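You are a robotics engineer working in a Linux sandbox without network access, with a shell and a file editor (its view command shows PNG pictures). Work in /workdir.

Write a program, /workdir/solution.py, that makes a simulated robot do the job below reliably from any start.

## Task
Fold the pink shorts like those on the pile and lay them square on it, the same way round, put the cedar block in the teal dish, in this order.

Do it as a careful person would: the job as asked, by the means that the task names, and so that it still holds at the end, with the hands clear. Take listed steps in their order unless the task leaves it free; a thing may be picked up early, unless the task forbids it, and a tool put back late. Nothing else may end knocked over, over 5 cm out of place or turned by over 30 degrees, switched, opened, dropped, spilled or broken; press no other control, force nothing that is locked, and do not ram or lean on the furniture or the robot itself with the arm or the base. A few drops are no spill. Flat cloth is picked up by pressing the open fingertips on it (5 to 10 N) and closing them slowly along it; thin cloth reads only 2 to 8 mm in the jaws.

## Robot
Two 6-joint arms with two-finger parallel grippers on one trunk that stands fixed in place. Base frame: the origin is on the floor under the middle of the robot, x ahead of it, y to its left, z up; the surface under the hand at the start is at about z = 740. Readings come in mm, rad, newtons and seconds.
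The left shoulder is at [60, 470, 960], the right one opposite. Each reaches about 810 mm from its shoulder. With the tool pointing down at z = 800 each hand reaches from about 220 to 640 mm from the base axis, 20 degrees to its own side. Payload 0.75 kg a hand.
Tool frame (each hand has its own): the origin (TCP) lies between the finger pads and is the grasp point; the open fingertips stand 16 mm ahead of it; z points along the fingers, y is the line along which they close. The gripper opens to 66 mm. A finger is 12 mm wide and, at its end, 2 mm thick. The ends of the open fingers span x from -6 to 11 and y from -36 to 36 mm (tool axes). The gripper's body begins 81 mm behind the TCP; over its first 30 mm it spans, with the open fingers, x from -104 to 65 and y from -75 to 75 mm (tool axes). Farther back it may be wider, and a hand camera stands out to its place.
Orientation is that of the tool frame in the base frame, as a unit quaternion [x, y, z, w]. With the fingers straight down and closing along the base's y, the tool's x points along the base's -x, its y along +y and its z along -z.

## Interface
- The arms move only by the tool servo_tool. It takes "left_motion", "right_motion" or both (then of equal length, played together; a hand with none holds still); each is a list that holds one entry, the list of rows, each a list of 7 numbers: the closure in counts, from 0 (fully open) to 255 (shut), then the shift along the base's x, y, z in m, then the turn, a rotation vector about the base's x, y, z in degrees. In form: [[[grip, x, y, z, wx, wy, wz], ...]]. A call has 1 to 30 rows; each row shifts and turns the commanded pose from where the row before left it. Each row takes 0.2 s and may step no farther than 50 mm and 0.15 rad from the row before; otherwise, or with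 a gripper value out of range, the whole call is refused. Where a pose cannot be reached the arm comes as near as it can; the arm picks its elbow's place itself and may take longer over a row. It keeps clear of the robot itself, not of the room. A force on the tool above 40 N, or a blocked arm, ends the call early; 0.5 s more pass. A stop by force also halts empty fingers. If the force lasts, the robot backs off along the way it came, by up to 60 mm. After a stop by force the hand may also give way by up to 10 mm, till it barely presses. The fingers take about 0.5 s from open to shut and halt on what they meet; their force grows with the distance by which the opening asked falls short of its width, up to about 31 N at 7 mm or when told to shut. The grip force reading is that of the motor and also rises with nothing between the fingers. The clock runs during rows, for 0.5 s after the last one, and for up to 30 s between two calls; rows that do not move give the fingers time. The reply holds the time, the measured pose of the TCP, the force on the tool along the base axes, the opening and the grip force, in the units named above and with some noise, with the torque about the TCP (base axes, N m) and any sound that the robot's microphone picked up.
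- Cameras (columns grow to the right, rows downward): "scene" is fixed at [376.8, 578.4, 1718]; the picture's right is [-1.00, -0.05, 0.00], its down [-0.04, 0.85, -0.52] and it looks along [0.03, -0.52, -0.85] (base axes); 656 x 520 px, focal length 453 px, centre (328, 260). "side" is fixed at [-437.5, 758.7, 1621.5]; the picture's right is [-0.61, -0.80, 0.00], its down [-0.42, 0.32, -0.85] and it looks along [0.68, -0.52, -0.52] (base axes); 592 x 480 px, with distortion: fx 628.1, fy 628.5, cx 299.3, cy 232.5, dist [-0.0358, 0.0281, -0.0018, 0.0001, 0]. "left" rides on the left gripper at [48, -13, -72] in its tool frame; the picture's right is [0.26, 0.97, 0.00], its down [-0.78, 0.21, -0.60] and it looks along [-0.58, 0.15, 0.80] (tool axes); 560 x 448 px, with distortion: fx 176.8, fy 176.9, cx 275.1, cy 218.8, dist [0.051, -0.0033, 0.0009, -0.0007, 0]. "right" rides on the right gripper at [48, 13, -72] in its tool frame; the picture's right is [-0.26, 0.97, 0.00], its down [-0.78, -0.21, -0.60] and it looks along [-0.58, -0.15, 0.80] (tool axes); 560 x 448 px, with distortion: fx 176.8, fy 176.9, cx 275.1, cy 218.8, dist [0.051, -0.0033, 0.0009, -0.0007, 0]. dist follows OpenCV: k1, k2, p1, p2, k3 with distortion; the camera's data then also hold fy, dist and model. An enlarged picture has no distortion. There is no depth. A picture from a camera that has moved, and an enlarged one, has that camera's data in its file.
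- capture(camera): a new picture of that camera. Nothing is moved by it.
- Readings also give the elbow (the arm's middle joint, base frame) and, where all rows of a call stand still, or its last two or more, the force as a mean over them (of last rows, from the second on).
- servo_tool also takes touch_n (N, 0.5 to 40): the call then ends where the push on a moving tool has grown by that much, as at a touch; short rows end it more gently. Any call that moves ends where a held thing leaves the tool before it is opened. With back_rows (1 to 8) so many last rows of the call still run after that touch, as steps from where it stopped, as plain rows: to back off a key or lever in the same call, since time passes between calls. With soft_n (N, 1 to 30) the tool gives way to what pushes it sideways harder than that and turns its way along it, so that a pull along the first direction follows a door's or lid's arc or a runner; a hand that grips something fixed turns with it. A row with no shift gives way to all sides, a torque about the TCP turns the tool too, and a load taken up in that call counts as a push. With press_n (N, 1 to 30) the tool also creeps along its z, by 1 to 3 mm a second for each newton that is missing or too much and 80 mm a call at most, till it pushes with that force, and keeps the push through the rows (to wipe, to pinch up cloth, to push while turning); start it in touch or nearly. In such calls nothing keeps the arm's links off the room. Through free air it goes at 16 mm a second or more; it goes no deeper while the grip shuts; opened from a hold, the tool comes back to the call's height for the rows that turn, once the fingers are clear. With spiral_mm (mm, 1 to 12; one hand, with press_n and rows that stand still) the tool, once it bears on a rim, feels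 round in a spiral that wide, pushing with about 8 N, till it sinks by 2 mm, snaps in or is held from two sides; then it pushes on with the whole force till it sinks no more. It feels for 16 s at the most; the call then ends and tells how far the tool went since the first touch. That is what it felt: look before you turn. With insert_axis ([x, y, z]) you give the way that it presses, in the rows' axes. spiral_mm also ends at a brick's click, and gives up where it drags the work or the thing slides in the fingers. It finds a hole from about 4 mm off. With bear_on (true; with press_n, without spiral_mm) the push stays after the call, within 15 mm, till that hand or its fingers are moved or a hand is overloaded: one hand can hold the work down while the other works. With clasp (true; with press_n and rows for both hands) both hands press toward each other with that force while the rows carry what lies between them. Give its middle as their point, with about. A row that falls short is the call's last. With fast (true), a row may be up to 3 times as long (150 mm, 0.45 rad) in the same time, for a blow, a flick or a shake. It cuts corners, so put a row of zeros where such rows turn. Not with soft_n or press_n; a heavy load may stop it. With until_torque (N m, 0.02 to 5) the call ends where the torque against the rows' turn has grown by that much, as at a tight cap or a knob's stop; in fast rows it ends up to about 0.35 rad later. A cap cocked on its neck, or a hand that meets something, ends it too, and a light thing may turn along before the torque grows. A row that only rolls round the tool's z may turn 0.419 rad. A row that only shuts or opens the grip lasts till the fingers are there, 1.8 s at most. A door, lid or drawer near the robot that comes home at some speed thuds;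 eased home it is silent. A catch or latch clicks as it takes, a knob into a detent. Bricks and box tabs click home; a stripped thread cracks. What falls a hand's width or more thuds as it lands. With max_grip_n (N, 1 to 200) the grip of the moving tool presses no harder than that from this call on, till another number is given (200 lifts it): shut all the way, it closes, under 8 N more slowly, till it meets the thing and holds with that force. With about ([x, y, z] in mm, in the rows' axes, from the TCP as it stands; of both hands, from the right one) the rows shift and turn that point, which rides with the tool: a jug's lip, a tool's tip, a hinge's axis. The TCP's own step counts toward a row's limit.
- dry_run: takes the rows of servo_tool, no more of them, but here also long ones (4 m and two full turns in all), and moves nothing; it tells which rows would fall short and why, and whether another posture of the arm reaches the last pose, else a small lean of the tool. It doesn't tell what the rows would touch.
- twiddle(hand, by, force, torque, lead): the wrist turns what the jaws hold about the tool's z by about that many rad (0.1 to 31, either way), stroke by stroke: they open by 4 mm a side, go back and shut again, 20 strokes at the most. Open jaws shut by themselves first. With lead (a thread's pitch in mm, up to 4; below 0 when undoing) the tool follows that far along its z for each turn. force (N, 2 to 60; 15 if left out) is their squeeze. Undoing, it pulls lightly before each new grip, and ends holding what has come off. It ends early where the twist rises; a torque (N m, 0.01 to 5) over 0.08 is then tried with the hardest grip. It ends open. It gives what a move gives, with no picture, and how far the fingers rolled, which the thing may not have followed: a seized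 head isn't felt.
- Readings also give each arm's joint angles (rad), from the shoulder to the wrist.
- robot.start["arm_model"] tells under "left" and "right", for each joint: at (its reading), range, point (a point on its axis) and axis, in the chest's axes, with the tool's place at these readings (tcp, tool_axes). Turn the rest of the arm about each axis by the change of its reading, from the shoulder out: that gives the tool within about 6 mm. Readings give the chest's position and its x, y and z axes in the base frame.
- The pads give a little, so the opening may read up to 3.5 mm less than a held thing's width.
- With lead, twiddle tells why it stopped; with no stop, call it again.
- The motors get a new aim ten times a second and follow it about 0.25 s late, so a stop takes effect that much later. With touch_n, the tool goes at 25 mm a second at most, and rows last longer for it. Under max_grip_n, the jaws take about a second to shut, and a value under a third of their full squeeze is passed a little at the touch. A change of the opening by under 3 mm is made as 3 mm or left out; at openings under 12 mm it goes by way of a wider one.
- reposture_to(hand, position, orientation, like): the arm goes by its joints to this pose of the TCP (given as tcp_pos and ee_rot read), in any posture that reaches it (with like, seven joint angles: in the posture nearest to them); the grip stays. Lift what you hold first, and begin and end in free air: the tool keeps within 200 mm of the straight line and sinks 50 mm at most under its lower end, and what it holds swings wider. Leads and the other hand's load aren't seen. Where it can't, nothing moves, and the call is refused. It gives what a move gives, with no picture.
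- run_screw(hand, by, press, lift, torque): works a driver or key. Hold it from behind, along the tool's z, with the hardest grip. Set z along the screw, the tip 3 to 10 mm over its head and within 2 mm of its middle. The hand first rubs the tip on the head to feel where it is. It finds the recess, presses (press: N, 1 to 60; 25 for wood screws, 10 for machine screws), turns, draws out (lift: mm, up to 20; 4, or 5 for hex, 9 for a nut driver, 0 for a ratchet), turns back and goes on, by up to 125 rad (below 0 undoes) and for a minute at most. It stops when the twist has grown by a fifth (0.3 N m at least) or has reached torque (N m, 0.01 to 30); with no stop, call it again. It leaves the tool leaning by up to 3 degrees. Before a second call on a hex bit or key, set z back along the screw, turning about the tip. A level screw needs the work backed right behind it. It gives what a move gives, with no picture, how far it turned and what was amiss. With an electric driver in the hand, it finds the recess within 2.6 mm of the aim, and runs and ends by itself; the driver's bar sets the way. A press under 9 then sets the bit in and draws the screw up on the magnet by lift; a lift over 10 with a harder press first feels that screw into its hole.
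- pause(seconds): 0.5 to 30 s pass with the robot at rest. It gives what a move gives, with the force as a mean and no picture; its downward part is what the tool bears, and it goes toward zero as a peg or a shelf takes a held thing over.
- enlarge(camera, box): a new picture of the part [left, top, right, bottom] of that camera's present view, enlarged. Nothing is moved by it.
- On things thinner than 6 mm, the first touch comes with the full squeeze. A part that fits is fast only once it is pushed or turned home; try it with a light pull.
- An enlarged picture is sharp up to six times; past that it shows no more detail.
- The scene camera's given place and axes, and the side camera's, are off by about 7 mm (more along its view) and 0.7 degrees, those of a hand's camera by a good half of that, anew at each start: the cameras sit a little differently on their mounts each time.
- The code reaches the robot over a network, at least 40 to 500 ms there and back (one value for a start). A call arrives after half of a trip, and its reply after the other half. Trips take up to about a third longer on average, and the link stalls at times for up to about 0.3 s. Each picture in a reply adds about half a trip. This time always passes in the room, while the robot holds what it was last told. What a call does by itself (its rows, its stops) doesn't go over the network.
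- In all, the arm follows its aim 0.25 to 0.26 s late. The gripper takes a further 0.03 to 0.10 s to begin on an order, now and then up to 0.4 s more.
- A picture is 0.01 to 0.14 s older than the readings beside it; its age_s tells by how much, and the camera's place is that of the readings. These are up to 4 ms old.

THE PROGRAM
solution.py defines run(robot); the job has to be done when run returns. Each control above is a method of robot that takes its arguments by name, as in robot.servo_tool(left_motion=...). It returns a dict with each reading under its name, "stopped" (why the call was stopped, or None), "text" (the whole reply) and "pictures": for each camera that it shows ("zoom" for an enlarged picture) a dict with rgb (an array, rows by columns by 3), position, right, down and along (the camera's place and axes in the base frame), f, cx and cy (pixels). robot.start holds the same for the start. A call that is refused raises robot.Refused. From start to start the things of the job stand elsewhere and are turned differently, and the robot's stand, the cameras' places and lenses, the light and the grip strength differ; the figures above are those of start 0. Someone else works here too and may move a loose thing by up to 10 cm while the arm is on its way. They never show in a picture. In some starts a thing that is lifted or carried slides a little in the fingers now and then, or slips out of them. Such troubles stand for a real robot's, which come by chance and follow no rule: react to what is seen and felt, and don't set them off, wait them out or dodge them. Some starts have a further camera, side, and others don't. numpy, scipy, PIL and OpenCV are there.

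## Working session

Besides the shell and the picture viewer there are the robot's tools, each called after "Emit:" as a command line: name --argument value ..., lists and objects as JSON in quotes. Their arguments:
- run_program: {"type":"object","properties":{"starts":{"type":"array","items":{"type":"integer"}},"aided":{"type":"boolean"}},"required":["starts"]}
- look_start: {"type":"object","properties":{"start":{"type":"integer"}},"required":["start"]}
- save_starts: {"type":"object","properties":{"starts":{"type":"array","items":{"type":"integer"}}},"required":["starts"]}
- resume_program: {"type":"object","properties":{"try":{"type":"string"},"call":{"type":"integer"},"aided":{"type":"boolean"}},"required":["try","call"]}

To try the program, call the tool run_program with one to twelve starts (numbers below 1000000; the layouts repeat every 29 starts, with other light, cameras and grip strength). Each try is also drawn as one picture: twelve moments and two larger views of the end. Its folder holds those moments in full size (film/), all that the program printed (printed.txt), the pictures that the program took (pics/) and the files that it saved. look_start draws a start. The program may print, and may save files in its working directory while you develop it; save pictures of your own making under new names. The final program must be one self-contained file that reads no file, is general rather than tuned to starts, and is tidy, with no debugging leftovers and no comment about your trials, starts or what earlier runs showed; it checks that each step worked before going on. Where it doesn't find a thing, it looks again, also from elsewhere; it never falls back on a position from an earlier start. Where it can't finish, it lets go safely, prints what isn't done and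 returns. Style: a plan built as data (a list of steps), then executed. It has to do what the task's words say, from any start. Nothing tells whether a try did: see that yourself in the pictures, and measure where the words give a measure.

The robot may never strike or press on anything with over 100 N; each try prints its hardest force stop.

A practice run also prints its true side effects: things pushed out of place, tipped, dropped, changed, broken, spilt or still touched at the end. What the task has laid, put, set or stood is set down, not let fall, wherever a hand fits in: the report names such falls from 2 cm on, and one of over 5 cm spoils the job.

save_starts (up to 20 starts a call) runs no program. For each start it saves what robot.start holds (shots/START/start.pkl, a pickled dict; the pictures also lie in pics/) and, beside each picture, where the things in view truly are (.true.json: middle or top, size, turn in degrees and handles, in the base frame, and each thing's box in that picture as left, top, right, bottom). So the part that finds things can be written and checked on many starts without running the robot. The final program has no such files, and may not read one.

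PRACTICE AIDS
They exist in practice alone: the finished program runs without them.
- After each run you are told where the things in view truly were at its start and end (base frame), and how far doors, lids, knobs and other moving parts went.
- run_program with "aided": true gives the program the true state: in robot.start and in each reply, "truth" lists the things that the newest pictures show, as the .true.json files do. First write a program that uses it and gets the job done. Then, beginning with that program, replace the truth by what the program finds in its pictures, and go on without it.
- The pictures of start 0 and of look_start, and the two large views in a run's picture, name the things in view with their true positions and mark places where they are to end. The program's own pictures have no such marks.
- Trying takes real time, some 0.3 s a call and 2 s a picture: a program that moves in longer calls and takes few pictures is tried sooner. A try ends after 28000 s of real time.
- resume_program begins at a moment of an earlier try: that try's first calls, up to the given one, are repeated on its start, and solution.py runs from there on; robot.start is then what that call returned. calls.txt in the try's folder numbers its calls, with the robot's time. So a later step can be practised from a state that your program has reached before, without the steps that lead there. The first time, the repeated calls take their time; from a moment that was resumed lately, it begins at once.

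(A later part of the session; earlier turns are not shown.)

```bash
cd /workdir; cut -c1-400 runs/006_start24/log.txt | tail -n +3 | awk '{printf "%s; ", $0} END {print ""}' | cut -c1-3000; for s in 33 3 8 37 19 7 28 10; do echo == $s; grep -e ^far -e ^shut -e reach -e stopp runs/006_start$s/log.txt | cut -c1-220 | head -6; done; python3 dev/mv.py scene 8 250 006_start33:1,2,3,4 006_start8:1,2,3,4 006_start19:1,2,3,4 006_start28:1,2,3,4 006_start7:1,2,3,4 006_start3:2,3,4,5 006_start37:2,3,4,5 006_start10:2,3,4,5
```

```text
left hand would fall short: row 3 (row 3: the arm would meet the robot's body; short by 67.0 mm and 0.0 rad; no clear posture reaches the last pose from here; it does with the tool turned by [0.0, 0.524, 0.0] rad about the base axes); left 0 758 0 0 XX....; left 0 758 0 20 XX....; left 0 758 90 0 XXXX..; left 0 758 90 20 XXX...; left 0 758 -90 0 XXXX..; left 0 758 -90 20 XXX...; left 0 758 45 0 XXXX..; left 0 758 45 20 XXX...; left 0 758 -45 0 XXXX..; left 0 758 -45 20 XXX...; left hand would fall short: row 3 (row 3: the arm would meet the robot's body; short by 63.0 mm and 0.0 rad; no clear posture reaches the last pose from here; it does with the tool turned by [0.0, 0.524, 0.0] rad about the base axes); left 280 758 0 0 XX....; left 280 758 0 20 XX....; left 280 758 90 0 XXXX..; left 280 758 90 20 XXX...; left 280 758 -90 0 XXXX..; left 280 758 -90 20 XXX...; left 280 758 45 0 XXXX..; left 280 758 45 20 XXX...; left 280 758 -45 0 XXXX..; left 280 758 -45 20 XXX...; right hand would fall short: row 3 (row 3: the arm would meet the robot's body; short by 49.0 mm and 0.0 rad; no clear posture reaches the last pose from here; it does with the tool turned by [0.192, 0.192, 0.0] rad about the base axes); right -560 790 0 0 XXX...; right -560 790 0 20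 XX....; right -560 790 90 0 XXXX..; right -560 790 90 20 XXX...; right -560 790 -90 0 XXXX..; right -560 790 -90 20 XXX...; right -560 790 45 0 XXX...; right -560 790 45 20 XXX...; right -560 790 -45 0 XXXX..; right -560 790 -45 20 XXX...; left hand would fall short: row 3 (row 3: the arm would meet the robot's body; short by 65.0 mm and 0.0 rad; no clear posture reaches the last pose from here); left -200 790 0 0 XXX...; left -200 790 0 20 XXX...; left -200 790 90 0 XXXXX.; left -200 790 90 20 XXXXX.; left -200 790 -90 0 XXXXX.; left -200 790 -90 20 XXXXX.; left -200 790 45 0 XXXXX.; left -200 790 45 20 XXXXX.; left -200 790 -45 0 XXXX..; left -200 790 -45 20 XXXX..; 
== 33
far 678.0 -25 45
   !! reach press right [441.  93. 764.] -17
   !! reach press right [441.  93. 756.] -22
   !! reach press right [441.  93. 751.] -26
press l t=7.2 W=14 p=[667, 93, 764] c=[672, 93, 751] dR=0.8 F=[-18, 13, 7] w=66.0 g=0.1  right hand out of reach, approached as far as the arm can: row 1 (row 1: joint 2 at its end (1 is at the shoulder); short by 7.0 mm
press r t=7.2 W=14 p=[443, 82, 766] c=[443, 82, 766] dR=0.0 F=[-8, -17, 6] w=66.0 g=0.2  right hand out of reach, approached as far as the arm can: row 1 (row 1: joint 2 at its end (1 is at the shoulder); short by 7.0 mm
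== 3
far 633.0 0 39
join r t=6.8 W=34 p=[280, -26, 758] c=[280, -26, 758] dR=0.0 F=[7, 11, 1] w=65.8 g=0.1 stopped in row 3 (right hand): the force on the tool passed its limit at 42 N (the reading 
join l t=6.8 W=34 p=[274, 208, 758] c=[274, 208, 758] dR=0.0 F=[6, -4, 3] w=66.0 g=0.1 stopped in row 3 (right hand): the force on the tool passed its limit at 42 N (the reading 
shut l t=8.0 W=45 p=[274, 208, 758] c=[274, 208, 758] dR=0.4 F=[7, -6, 3] w=66.0 g=0.1  
shut r t=8.0 W=45 p=[279, -27, 758] c=[280, -26, 758] dR=0.1 F=[6, 10, 0] w=66.0 g=0.0  
press r t=18.4 W=72 p=[256, 90, 759] c=[256, 90, 759] dR=0.0 F=[-3, -14, 5] w=66.0 g=0.0  right hand out of reach, approached as far as the arm can: row 3 (row 3: the arm would meet the robot's body; short by 4.0 mm and 
== 8
far 618.0 30 45
press l t=5.3 W=11 p=[401, -6, 770] c=[401, -6, 770] dR=0.0 F=[-7, 11, 4] w=65.9 g=0.0  left hand out of reach, approached as far as the arm can: row 1 (row 1: the arm would meet the other arm; short by 8.0 mm and 0.0 ra
press r t=5.3 W=11 p=[608, -16, 759] c=[612, -12, 751] dR=1.1 F=[-16, -16, 6] w=65.9 g=0.1  left hand out of reach, approached as far as the arm can: row 1 (row 1: the arm would meet the other arm; short by 8.0 mm and 0.
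shut r t=7.5 W=32 p=[609, -16, 758] c=[612, -12, 751] dR=1.0 F=[-8, -8, 4] w=0.0 g=20.6  
shut l t=7.5 W=32 p=[401, -7, 770] c=[401, -6, 770] dR=0.3 F=[-12, 16, 3] w=0.0 g=20.9  
lift l t=8.5 W=41 p=[398, -5, 772] c=[249, -10, 1080] dR=8.6 F=[-2, 6, -4] w=0.0 g=20.5  right hand out of reach, approached as far as the arm can: row 1 (row 1: the arm would meet the other arm; short by 16.0 mm and 0.0
== 37
far 618.0 30 45
join r t=6.4 W=29 p=[277, -127, 757] c=[277, -127, 757] dR=0.0 F=[5, 7, 3] w=65.9 g=0.0 stopped in row 3 (right hand): the force on the tool passed its limit at 43 N (the reading 
join l t=6.4 W=29 p=[279, 109, 758] c=[279, 109, 758] dR=0.0 F=[6, -7, 2] w=66.0 g=0.1 stopped in row 3 (right hand): the force on the tool passed its limit at 43 N (the reading 
shut l t=7.8 W=44 p=[279, 109, 758] c=[279, 109, 758] dR=0.2 F=[5, -7, 2] w=66.0 g=0.1  
shut r t=7.8 W=44 p=[277, -127, 757] c=[277, -127, 757] dR=0.6 F=[5, 7, 1] w=66.0 g=0.1  
shut r t=24.4 W=125 p=[614, -15, 755] c=[613, -15, 751] dR=1.4 F=[-1, -3, 8] w=2.5 g=4.3  
== 19
far 658.0 30 45
shut r t=8.8 W=60 p=[647, -55, 758] c=[654, -63, 751] dR=1.5 F=[-17, -11, 10] w=1.8 g=25.3  
shut l t=8.8 W=60 p=[450, -67, 768] c=[444, -65, 751] dR=2.3 F=[5, -7, 10] w=7.9 g=26.9  
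shut l t=19.0 W=138 p=[348, 46, 767] c=[349, 40, 768] dR=0.2 F=[2, -5, -2] w=65.8 g=0.1  
shut r t=19.0 W=138 p=[556, 36, 765] c=[560, 40, 768] dR=0.7 F=[-9, -12, 5] w=65.8 g=0.0  
== 7
far 643.0 -30 45
shut l t=13.7 W=70 p=[639, 45, 756] c=[638, 43, 751] dR=0.7 F=[0, 0, 7] w=2.9 g=31.8  
shut r t=13.7 W=70 p=[390, 40, 760] c=[384, 42, 750] dR=1.3 F=[1, 2, 11] w=0.0 g=15.9  
shut l t=24.3 W=140 p=[561, 111, 774] c=[560, 110, 768] dR=1.0 F=[0, 0, 2] w=65.9 g=0.0  
shut r t=24.3 W=140 p=[298, 106, 766] c=[299, 110, 768] dR=0.4 F=[4, 10, 1] w=65.9 g=0.1  
== 28
far 633.0 -20 45
shut l t=13.1 W=85 p=[628, 42, 761] c=[624, 41, 751] dR=1.4 F=[-6, 7, 11] w=4.3 g=20.8  
shut r t=13.1 W=85 p=[403, 43, 759] c=[399, 43, 751] dR=1.5 F=[-7, -13, 8] w=6.2 g=20.0  
shut l t=23.6 W=188 p=[553, 100, 773] c=[560, 110, 768] dR=1.8 F=[1, -1, -1] w=65.9 g=0.0  
shut r t=23.6 W=188 p=[329, 103, 768] c=[324, 110, 768] dR=1.3 F=[0, 0, 1] w=65.5 g=0.1  
== 10
far 658.0 30 45
join r t=6.2 W=33 p=[328, -178, 759] c=[328, -178, 759] dR=0.0 F=[2, 1, 4] w=65.7 g=0.0 stopped in row 3 (left hand): the force on the tool passed its limit at 40 N (the readings 
join l t=6.2 W=33 p=[332, 54, 760] c=[332, 54, 760] dR=0.0 F=[2, -4, 2] w=66.0 g=0.1 stopped in row 3 (left hand): the force on the tool passed its limit at 40 N (the readings 
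shut l t=7.1 W=42 p=[332, 54, 760] c=[332, 54, 760] dR=0.0 F=[3, -3, 0] w=66.0 g=0.2  
shut r t=7.1 W=42 p=[328, -178, 759] c=[328, -178, 759] dR=0.0 F=[3, 2, 4] w=65.7 g=0.0  
shut r t=23.9 W=141 p=[649, -52, 761] c=[651, -66, 751] dR=1.7 F=[-8, -6, 10] w=2.7 g=27.5  
```

View /workdir/dev/v.png

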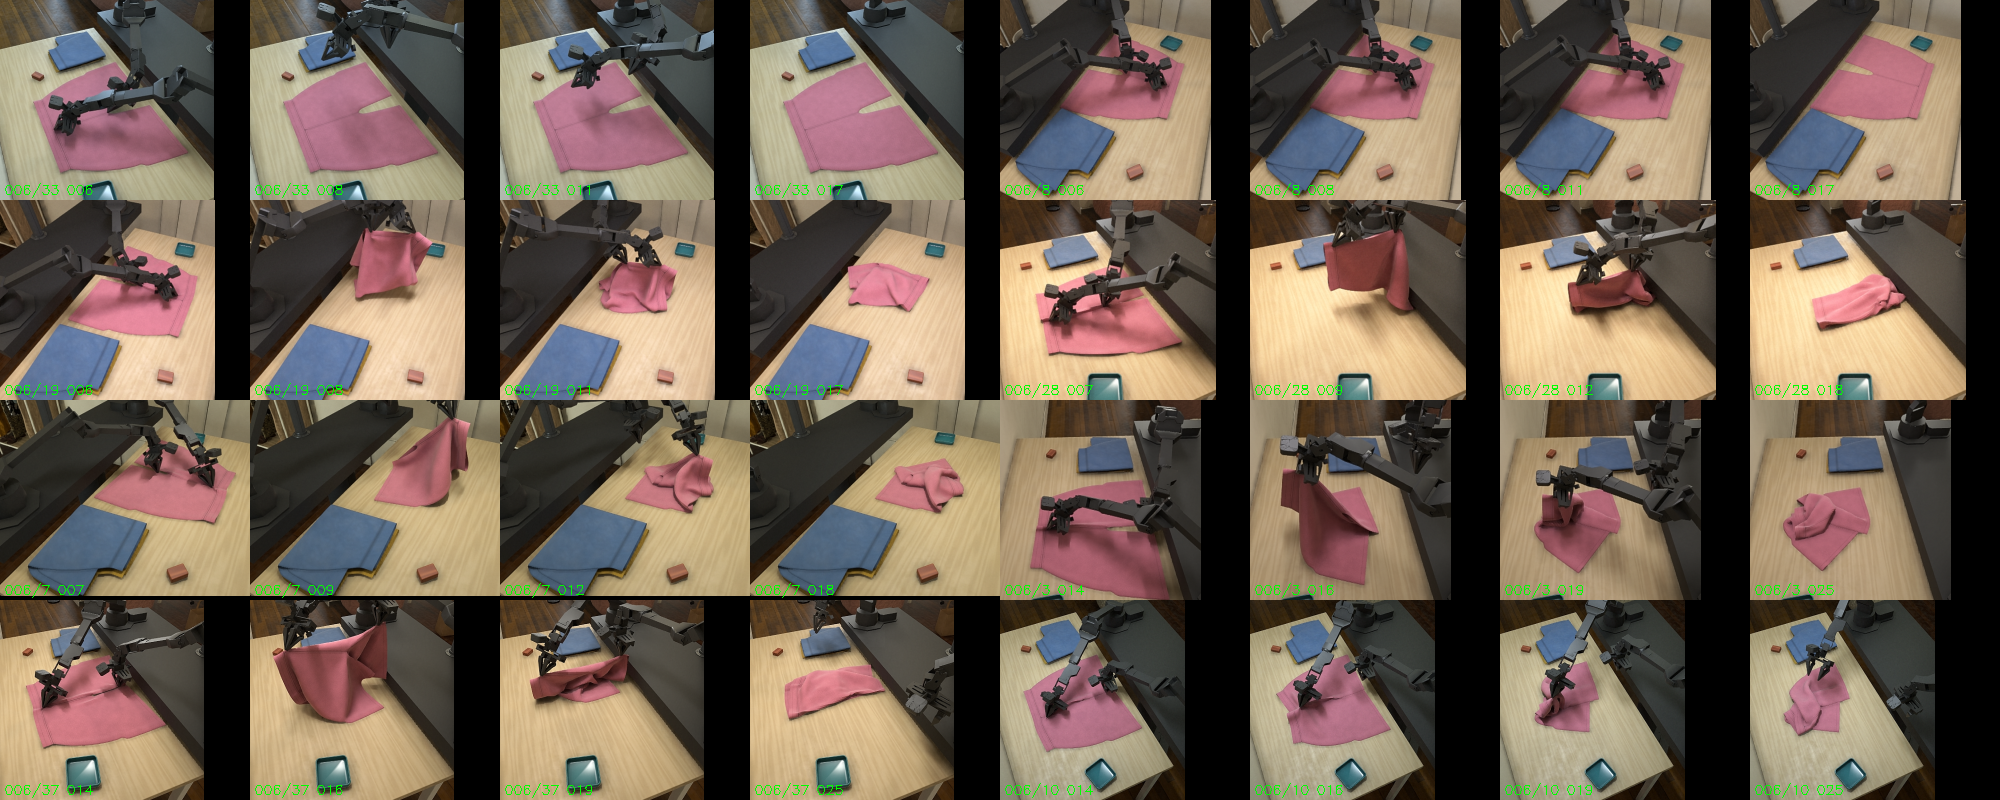

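```bash
cd /workdir; ls; ls runs; cat dev/lib.py; cat dev/mv.py; cat dev/geo.py
```

```text
dev
pics
runs
shots
solution.py
start0
003_start7
004_start3
004_start32
004_start33
004_start4
005_start1
005_start24
005_start28
005_start3
005_start33
005_start37
005_start7
005_start8
006_start10
006_start19
006_start24
006_start28
006_start3
006_start33
006_start37
006_start7
006_start8
import numpy as np, time, os, sys, pickle
from scipy.spatial.transform import Rotation as Rot, Slerp
DOWN=Rot.from_quat([0,1,0,0])
SH={'left':np.array([60,470,960.]),'right':np.array([60,-470,960.])}
def att(yaw=0, lean=0, toward=0):
    """fingers down, turned by yaw about z, then leaning so that the tips point toward the azimuth"""
    a=np.radians(toward)
    return Rot.from_rotvec(np.radians(lean)*np.array([np.sin(a),-np.cos(a),0]))*Rot.from_euler('z',yaw,degrees=True)*DOWN
def margin(h,p,R):
    w=np.asarray(p,float)-199.7*R.as_matrix()[:,2]-SH[h]
    r=np.hypot(w[0],w[1]); d=np.linalg.norm(w)
    if d>=605: return 605-d-20
    al=np.arctan2(r,w[2])-np.arccos((305.8**2+d*d-300**2)/(2*305.8*d))
    return min(590-d,(1.40-al)*300)
def lean_for(h,p,yaw,toward=None,m=5):
    if toward is None:
        d=np.asarray(p)-SH[h]; toward=np.degrees(np.arctan2(d[1],d[0]))
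    best=None
    for l in range(0,66,1):
        R=att(yaw,l,toward); g=margin(h,p,R)
        if g>=m: return R
        if best is None or g>best[0]: best=(g,R)
    return best[1]
LOG=None
def print(*a,**k):
    global LOG
    if LOG is None: LOG=open('log.txt','w')
    LOG.write(' '.join(map(str,a))+'\n'); LOG.flush()
class Bot:
    def __init__(s,robot):
        s.robot=robot; s.r=robot.start; s.t0=time.time(); s.n=0
        s.cmd={h:s.pose(h) for h in SH}; s.grip={h:0 for h in SH}
        s.truth={}; s.note(s.r)
        s.start=int(os.getcwd().split('start')[-1].split('_')[0])
    def note(s,r):
        for t in r.get('truth') or []: s.truth.setdefault(t['name'],{}).update(t)
    def pose(s,h): return np.array(s.r[h+'_tcp_pos']),Rot.from_quat(s.r[h+'_ee_rot'])
    def log(s,tag,hs):
        r=s.r
        for h in hs:
            print(f"{tag} {h[0]} t={r['t']} W={time.time()-s.t0:.0f} p={np.round(r[h+'_tcp_pos']).astype(int).tolist()} c={s.cmd[h][0].round().astype(int).tolist()} dR={np.degrees((s.pose(h)[1]*s.cmd[h][1].inv()).magnitude()):.1f} F={np.round(r[h+'_contact_force']).astype(int).tolist()} w={r[h+'_grip_width']} g={r[h+'_grasp_force']}", (r['stopped'] or '')[:90], ' | '.join(l[:220] for l in r['text'].split('\n') if ': [' not in l and not l.startswith(('t:','left_g','right_g','stopped','stops so'))), flush=True)
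    def play(s,tag,paths,**kw):
        """paths: hand -> list of (p,R,grip), one per row"""
        n=max(len(v) for v in paths.values())
        paths={h:v+[v[-1]]*(n-len(v)) for h,v in paths.items()}
        for i in range(0,n,30):
            args={}
            for h,v in paths.items():
                p,R=s.cmd[h]; rows=[]
                for q,Q,g in v[i:i+30]:
                    rows.append([float(g),*((np.asarray(q)-p)/1000).tolist(),*np.degrees((Q*R.inv()).as_rotvec()).tolist()]); p,R=np.asarray(q,float),Q
                args[h+'_motion']=[rows]; s.cmd[h]=(p,R); s.grip[h]=g
            s.r=s.robot.servo_tool(**args,**kw)
            for h in paths:
                if s.r['stopped'] or 'press_n' in kw or h+' hand out of reach' in s.r['text']: s.cmd[h]=s.pose(h)
            s.log(tag,paths)
            if s.r['stopped']: break
        return s.r['stopped']
    def line(s,h,way,step=40,turn=0.13):
        """way: list of (p,R,grip); None keeps"""
        p,R=s.cmd[h]; g=s.grip[h]; out=[]
        for w in way:
            q=p if w[0] is None else np.asarray(w[0],float); Q=R if len(w)<2 or w[1] is None else w[1]; k=g if len(w)<3 or w[2] is None else w[2]
            rv=(Q*R.inv()).as_rotvec()
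            n=max(1,int(np.ceil(max(np.linalg.norm(q-p)/step,np.linalg.norm(rv)/turn))))
            for i in range(1,n+1): out.append((p+(q-p)*i/n,Rot.from_rotvec(rv*i/n)*R,g+(k-g)*i/n))
            p,R,g=q,Q,k
        return out
    def go(s,tag,h,*way,step=40,**kw): return s.play(tag,{h:s.line(h,way,step)},**kw)
    def snap(s,*cams):
        for c in cams or ('scene','side'):
            try: r=s.robot.capture(camera=c)
            except s.robot.Refused: continue
            s.note(r)
        t=s.truth.get('pink shorts',{})
        print('   shorts',*[np.array(t.get(k)).astype(int).tolist() for k in('centre','own_corners','neck','top_z')],t.get('lies_open'),'pile',s.truth.get('folded blue shorts',{}).get('centre'),flush=True)

    def both(s,tag,way,step=40,**kw):
        """way: list of dicts hand -> (p,R,grip); the hands reach each together"""
        hs=set().union(*way); cur={h:(*s.cmd[h],s.grip[h]) for h in hs}; out={h:[] for h in hs}
        for w in way:
            nxt={}
            for h in hs:
                p,R,g=cur[h]; v=tuple(w.get(h,()))+(None,)*3
                q=p if v[0] is None else np.asarray(v[0],float)
                Q=R if v[1] is None else v[1]
                if isinstance(Q,(int,float)): Q=lean_for(h,q,Q)
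                nxt[h]=(q,Q,g if v[2] is None else v[2])
                if margin(h,q,Q)<-8: print('   !! reach',tag,h,q.round(),round(margin(h,q,Q)))
            n=max(1,*[int(np.ceil(max(np.linalg.norm(nxt[h][0]-cur[h][0])/step,(nxt[h][1]*cur[h][1].inv()).magnitude()/0.14))) for h in hs])
            for h in hs:
                (p,R,g),(q,Q,k)=cur[h],nxt[h]; rv=(Q*R.inv()).as_rotvec()
                out[h]+=[(p+(q-p)*i/n,Rot.from_rotvec(rv*i/n)*R,g+(k-g)*i/n) for i in range(1,n+1)]
            cur=nxt
        return s.play(tag,out,**kw)
    def press(s,spots,depth=10,open_=0,high=70):
        """spots: hand -> (tip xyz, R)"""
        P={h:tcp_for(t,R) for h,(t,R) in spots.items()}
        s.both('over',[{h:(P[h]+[0,0,dz],spots[h][1],open_) for h in P} for dz in (high,12)],step=48)
        C={}
        for h in P:
            e=P[h]-s.pose(h)[0]; e[2]=0; C[h]=P[h]+0.8*e
        s.both('press',[{h:(C[h]+[0,0,dz],) for h in P} for dz in (3,-depth/2,-depth)])
    def shut(s,hs,rows=4,to=255):
        paths={h:[(s.cmd[h][0],s.cmd[h][1],g) for g in np.linspace(s.grip[h],to,rows+1)[1:]] for h in hs}
        s.play('shut',paths)
    def pinch(s,spots,depth=10,rows=4,open_=0,high=70):
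        s.press(spots,depth,open_,high); s.shut(list(spots),rows)
    def release(s,hs,up=70,off=None,g=0):
        off=off or {}
        s.shut(hs,1,g)
        s.both('up',[{h:(s.cmd[h][0]+[0,0,up]+off.get(h,0),None,g) for h in hs}])
    def park(s,hs=('left','right')):
        s.both('park',[{h:([220,720*(1 if h=='left' else -1),1080],att(45 if h=='left' else -45),0) for h in hs}],step=48)
def tcp_for(tip,R):
    m=R.as_matrix(); low=min(m[2,0]*11,m[2,0]*-6)
    return np.asarray(tip,float)-16*m[:,2]-[0,0,low]
def aim(h,tip,yaw0,spread=30,m=3,maxlean=45):
    """closing line level and near yaw0; least skew and lean that reach"""
    best=None
    for dy in np.arange(-spread,spread+1,5):
        for l in range(-maxlean,maxlean+1,3):
            R=att(yaw0+dy,l,yaw0+dy); g=min(margin(h,tcp_for(tip,R)+[0,0,z],R) for z in(-10,60))
            c=abs(dy)+0.6*abs(l)+20*max(0,m-g)
            if best is None or c<best[0]: best=(c,R,g,dy,l)
    return best[1:]
import sys,glob,cv2,numpy as np
sys.path.insert(0,'/workdir/dev')
from geo import *
# usage: mv.py cam cols width run[:i,j,k] ...   cam may be scene/side/left/right/top
cam,cols,W=sys.argv[1],int(sys.argv[2]),int(sys.argv[3]); ims=[]
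for a in sys.argv[4:]:
    run,_,sel=a.partition(':'); c='scene' if cam=='top' else cam
    fs=sorted(glob.glob(f'/workdir/runs/{run}/pics/*_{c}.png'))
    if sel: fs=[fs[int(i)] for i in sel.split(',') if -len(fs)<=int(i)<len(fs)]
    for f in fs:
        p=load(f)
        if cam=='top': im=grid(top(p,746,(120,820),(-720,480),1.5),(120,820),(-720,480),1.5)
        else:
            im=p['rgb']
            if cam in('scene','side'):
                P=np.array([[x,y,z] for x in(170,720) for y in(-560,380) for z in(740,950)]); uv=project(p,P)
                lo=np.maximum(np.nanmin(uv,0),0).astype(int); hi=np.minimum(np.nanmax(uv,0),im.shape[1::-1]).astype(int)
                im=im[lo[1]:hi[1],lo[0]:hi[0]]
        H=int(W*(0.585 if cam=='top' else 0.8)); s=min(W/im.shape[1],H/im.shape[0])
        im=cv2.resize(im,None,fx=s,fy=s,interpolation=cv2.INTER_AREA if s<1 else cv2.INTER_CUBIC); o=np.zeros((H,W,3),np.uint8); o[:im.shape[0],:im.shape[1]]=im[:H,:W]
        cv2.putText(o,run.split('_')[0]+'/'+run.split('start')[1]+' '+f.split('/')[-1][:3],(4,H-6),0,0.45,(0,255,0),1); ims.append(o)
while len(ims)%cols: ims.append(ims[0]*0)
cv2.imwrite('/workdir/dev/v.png',np.vstack([np.hstack(ims[i:i+cols]) for i in range(0,len(ims),cols)])[...,::-1])
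import numpy as np, cv2, pickle, json, glob
def project(cam, P):
    P=np.asarray(P,float); d=P-np.asarray(cam['position'])
    x=d@np.asarray(cam['right']); y=d@np.asarray(cam['down']); z=d@np.asarray(cam['along'])
    z=np.where(z<1,np.nan,z)
    x=x/z; y=y/z
    if 'dist' in cam:
        k1,k2,p1,p2,k3=cam['dist']; r2=x*x+y*y
        r2=np.where(r2>5,np.nan,r2)
        g=1+k1*r2+k2*r2**2+k3*r2**3
        x,y=x*g+2*p1*x*y+p2*(r2+2*x*x), y*g+p1*(r2+2*y*y)+2*p2*x*y
    return np.stack([cam['f']*x+cam['cx'], cam.get('fy',cam['f'])*y+cam['cy']],-1)
def top(cam, z=742, x=(100,900), y=(-800,600), s=1.5):
    xs=np.arange(x[1],x[0],-s); ys=np.arange(y[1],y[0],-s)
    X,Y=np.meshgrid(xs,ys,indexing='ij')
    uv=np.nan_to_num(project(cam,np.stack([X,Y,np.full_like(X,z)],-1)),nan=-10).astype(np.float32)
    return cv2.remap(cam['rgb'],uv[...,0],uv[...,1],cv2.INTER_LINEAR)
def grid(im,x=(100,900), y=(-800,600), s=1.5, step=100):
    im=im.copy()
    for X in range(int(np.floor(x[0]/step))*step+step,x[1],step):
        r=int((x[1]-X)/s); im[r]=im[r]*0.6+100; cv2.putText(im,str(X),(0,r),0,0.4,(255,255,0),1)
    for Y in range(int(np.floor(y[0]/step))*step+step,y[1],step):
        c=int((y[1]-Y)/s); im[:,c]=im[:,c]*0.6+100; cv2.putText(im,str(Y),(c,12),0,0.4,(255,255,0),1)
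    return im
def load(path):
    c=json.load(open(path[:-4]+'.json')); c['rgb']=cv2.imread(path)[...,::-1].copy(); return c
def truth(i):
    th={}
    for f in glob.glob(f'/workdir/shots/{i}/pics/*.true.json'):
        for t in json.load(open(f))['things']: th.setdefault(t['name'],{}).update(t)
    return th
def start(i): return pickle.load(open(f'/workdir/shots/{i}/start.pkl','rb'))
```

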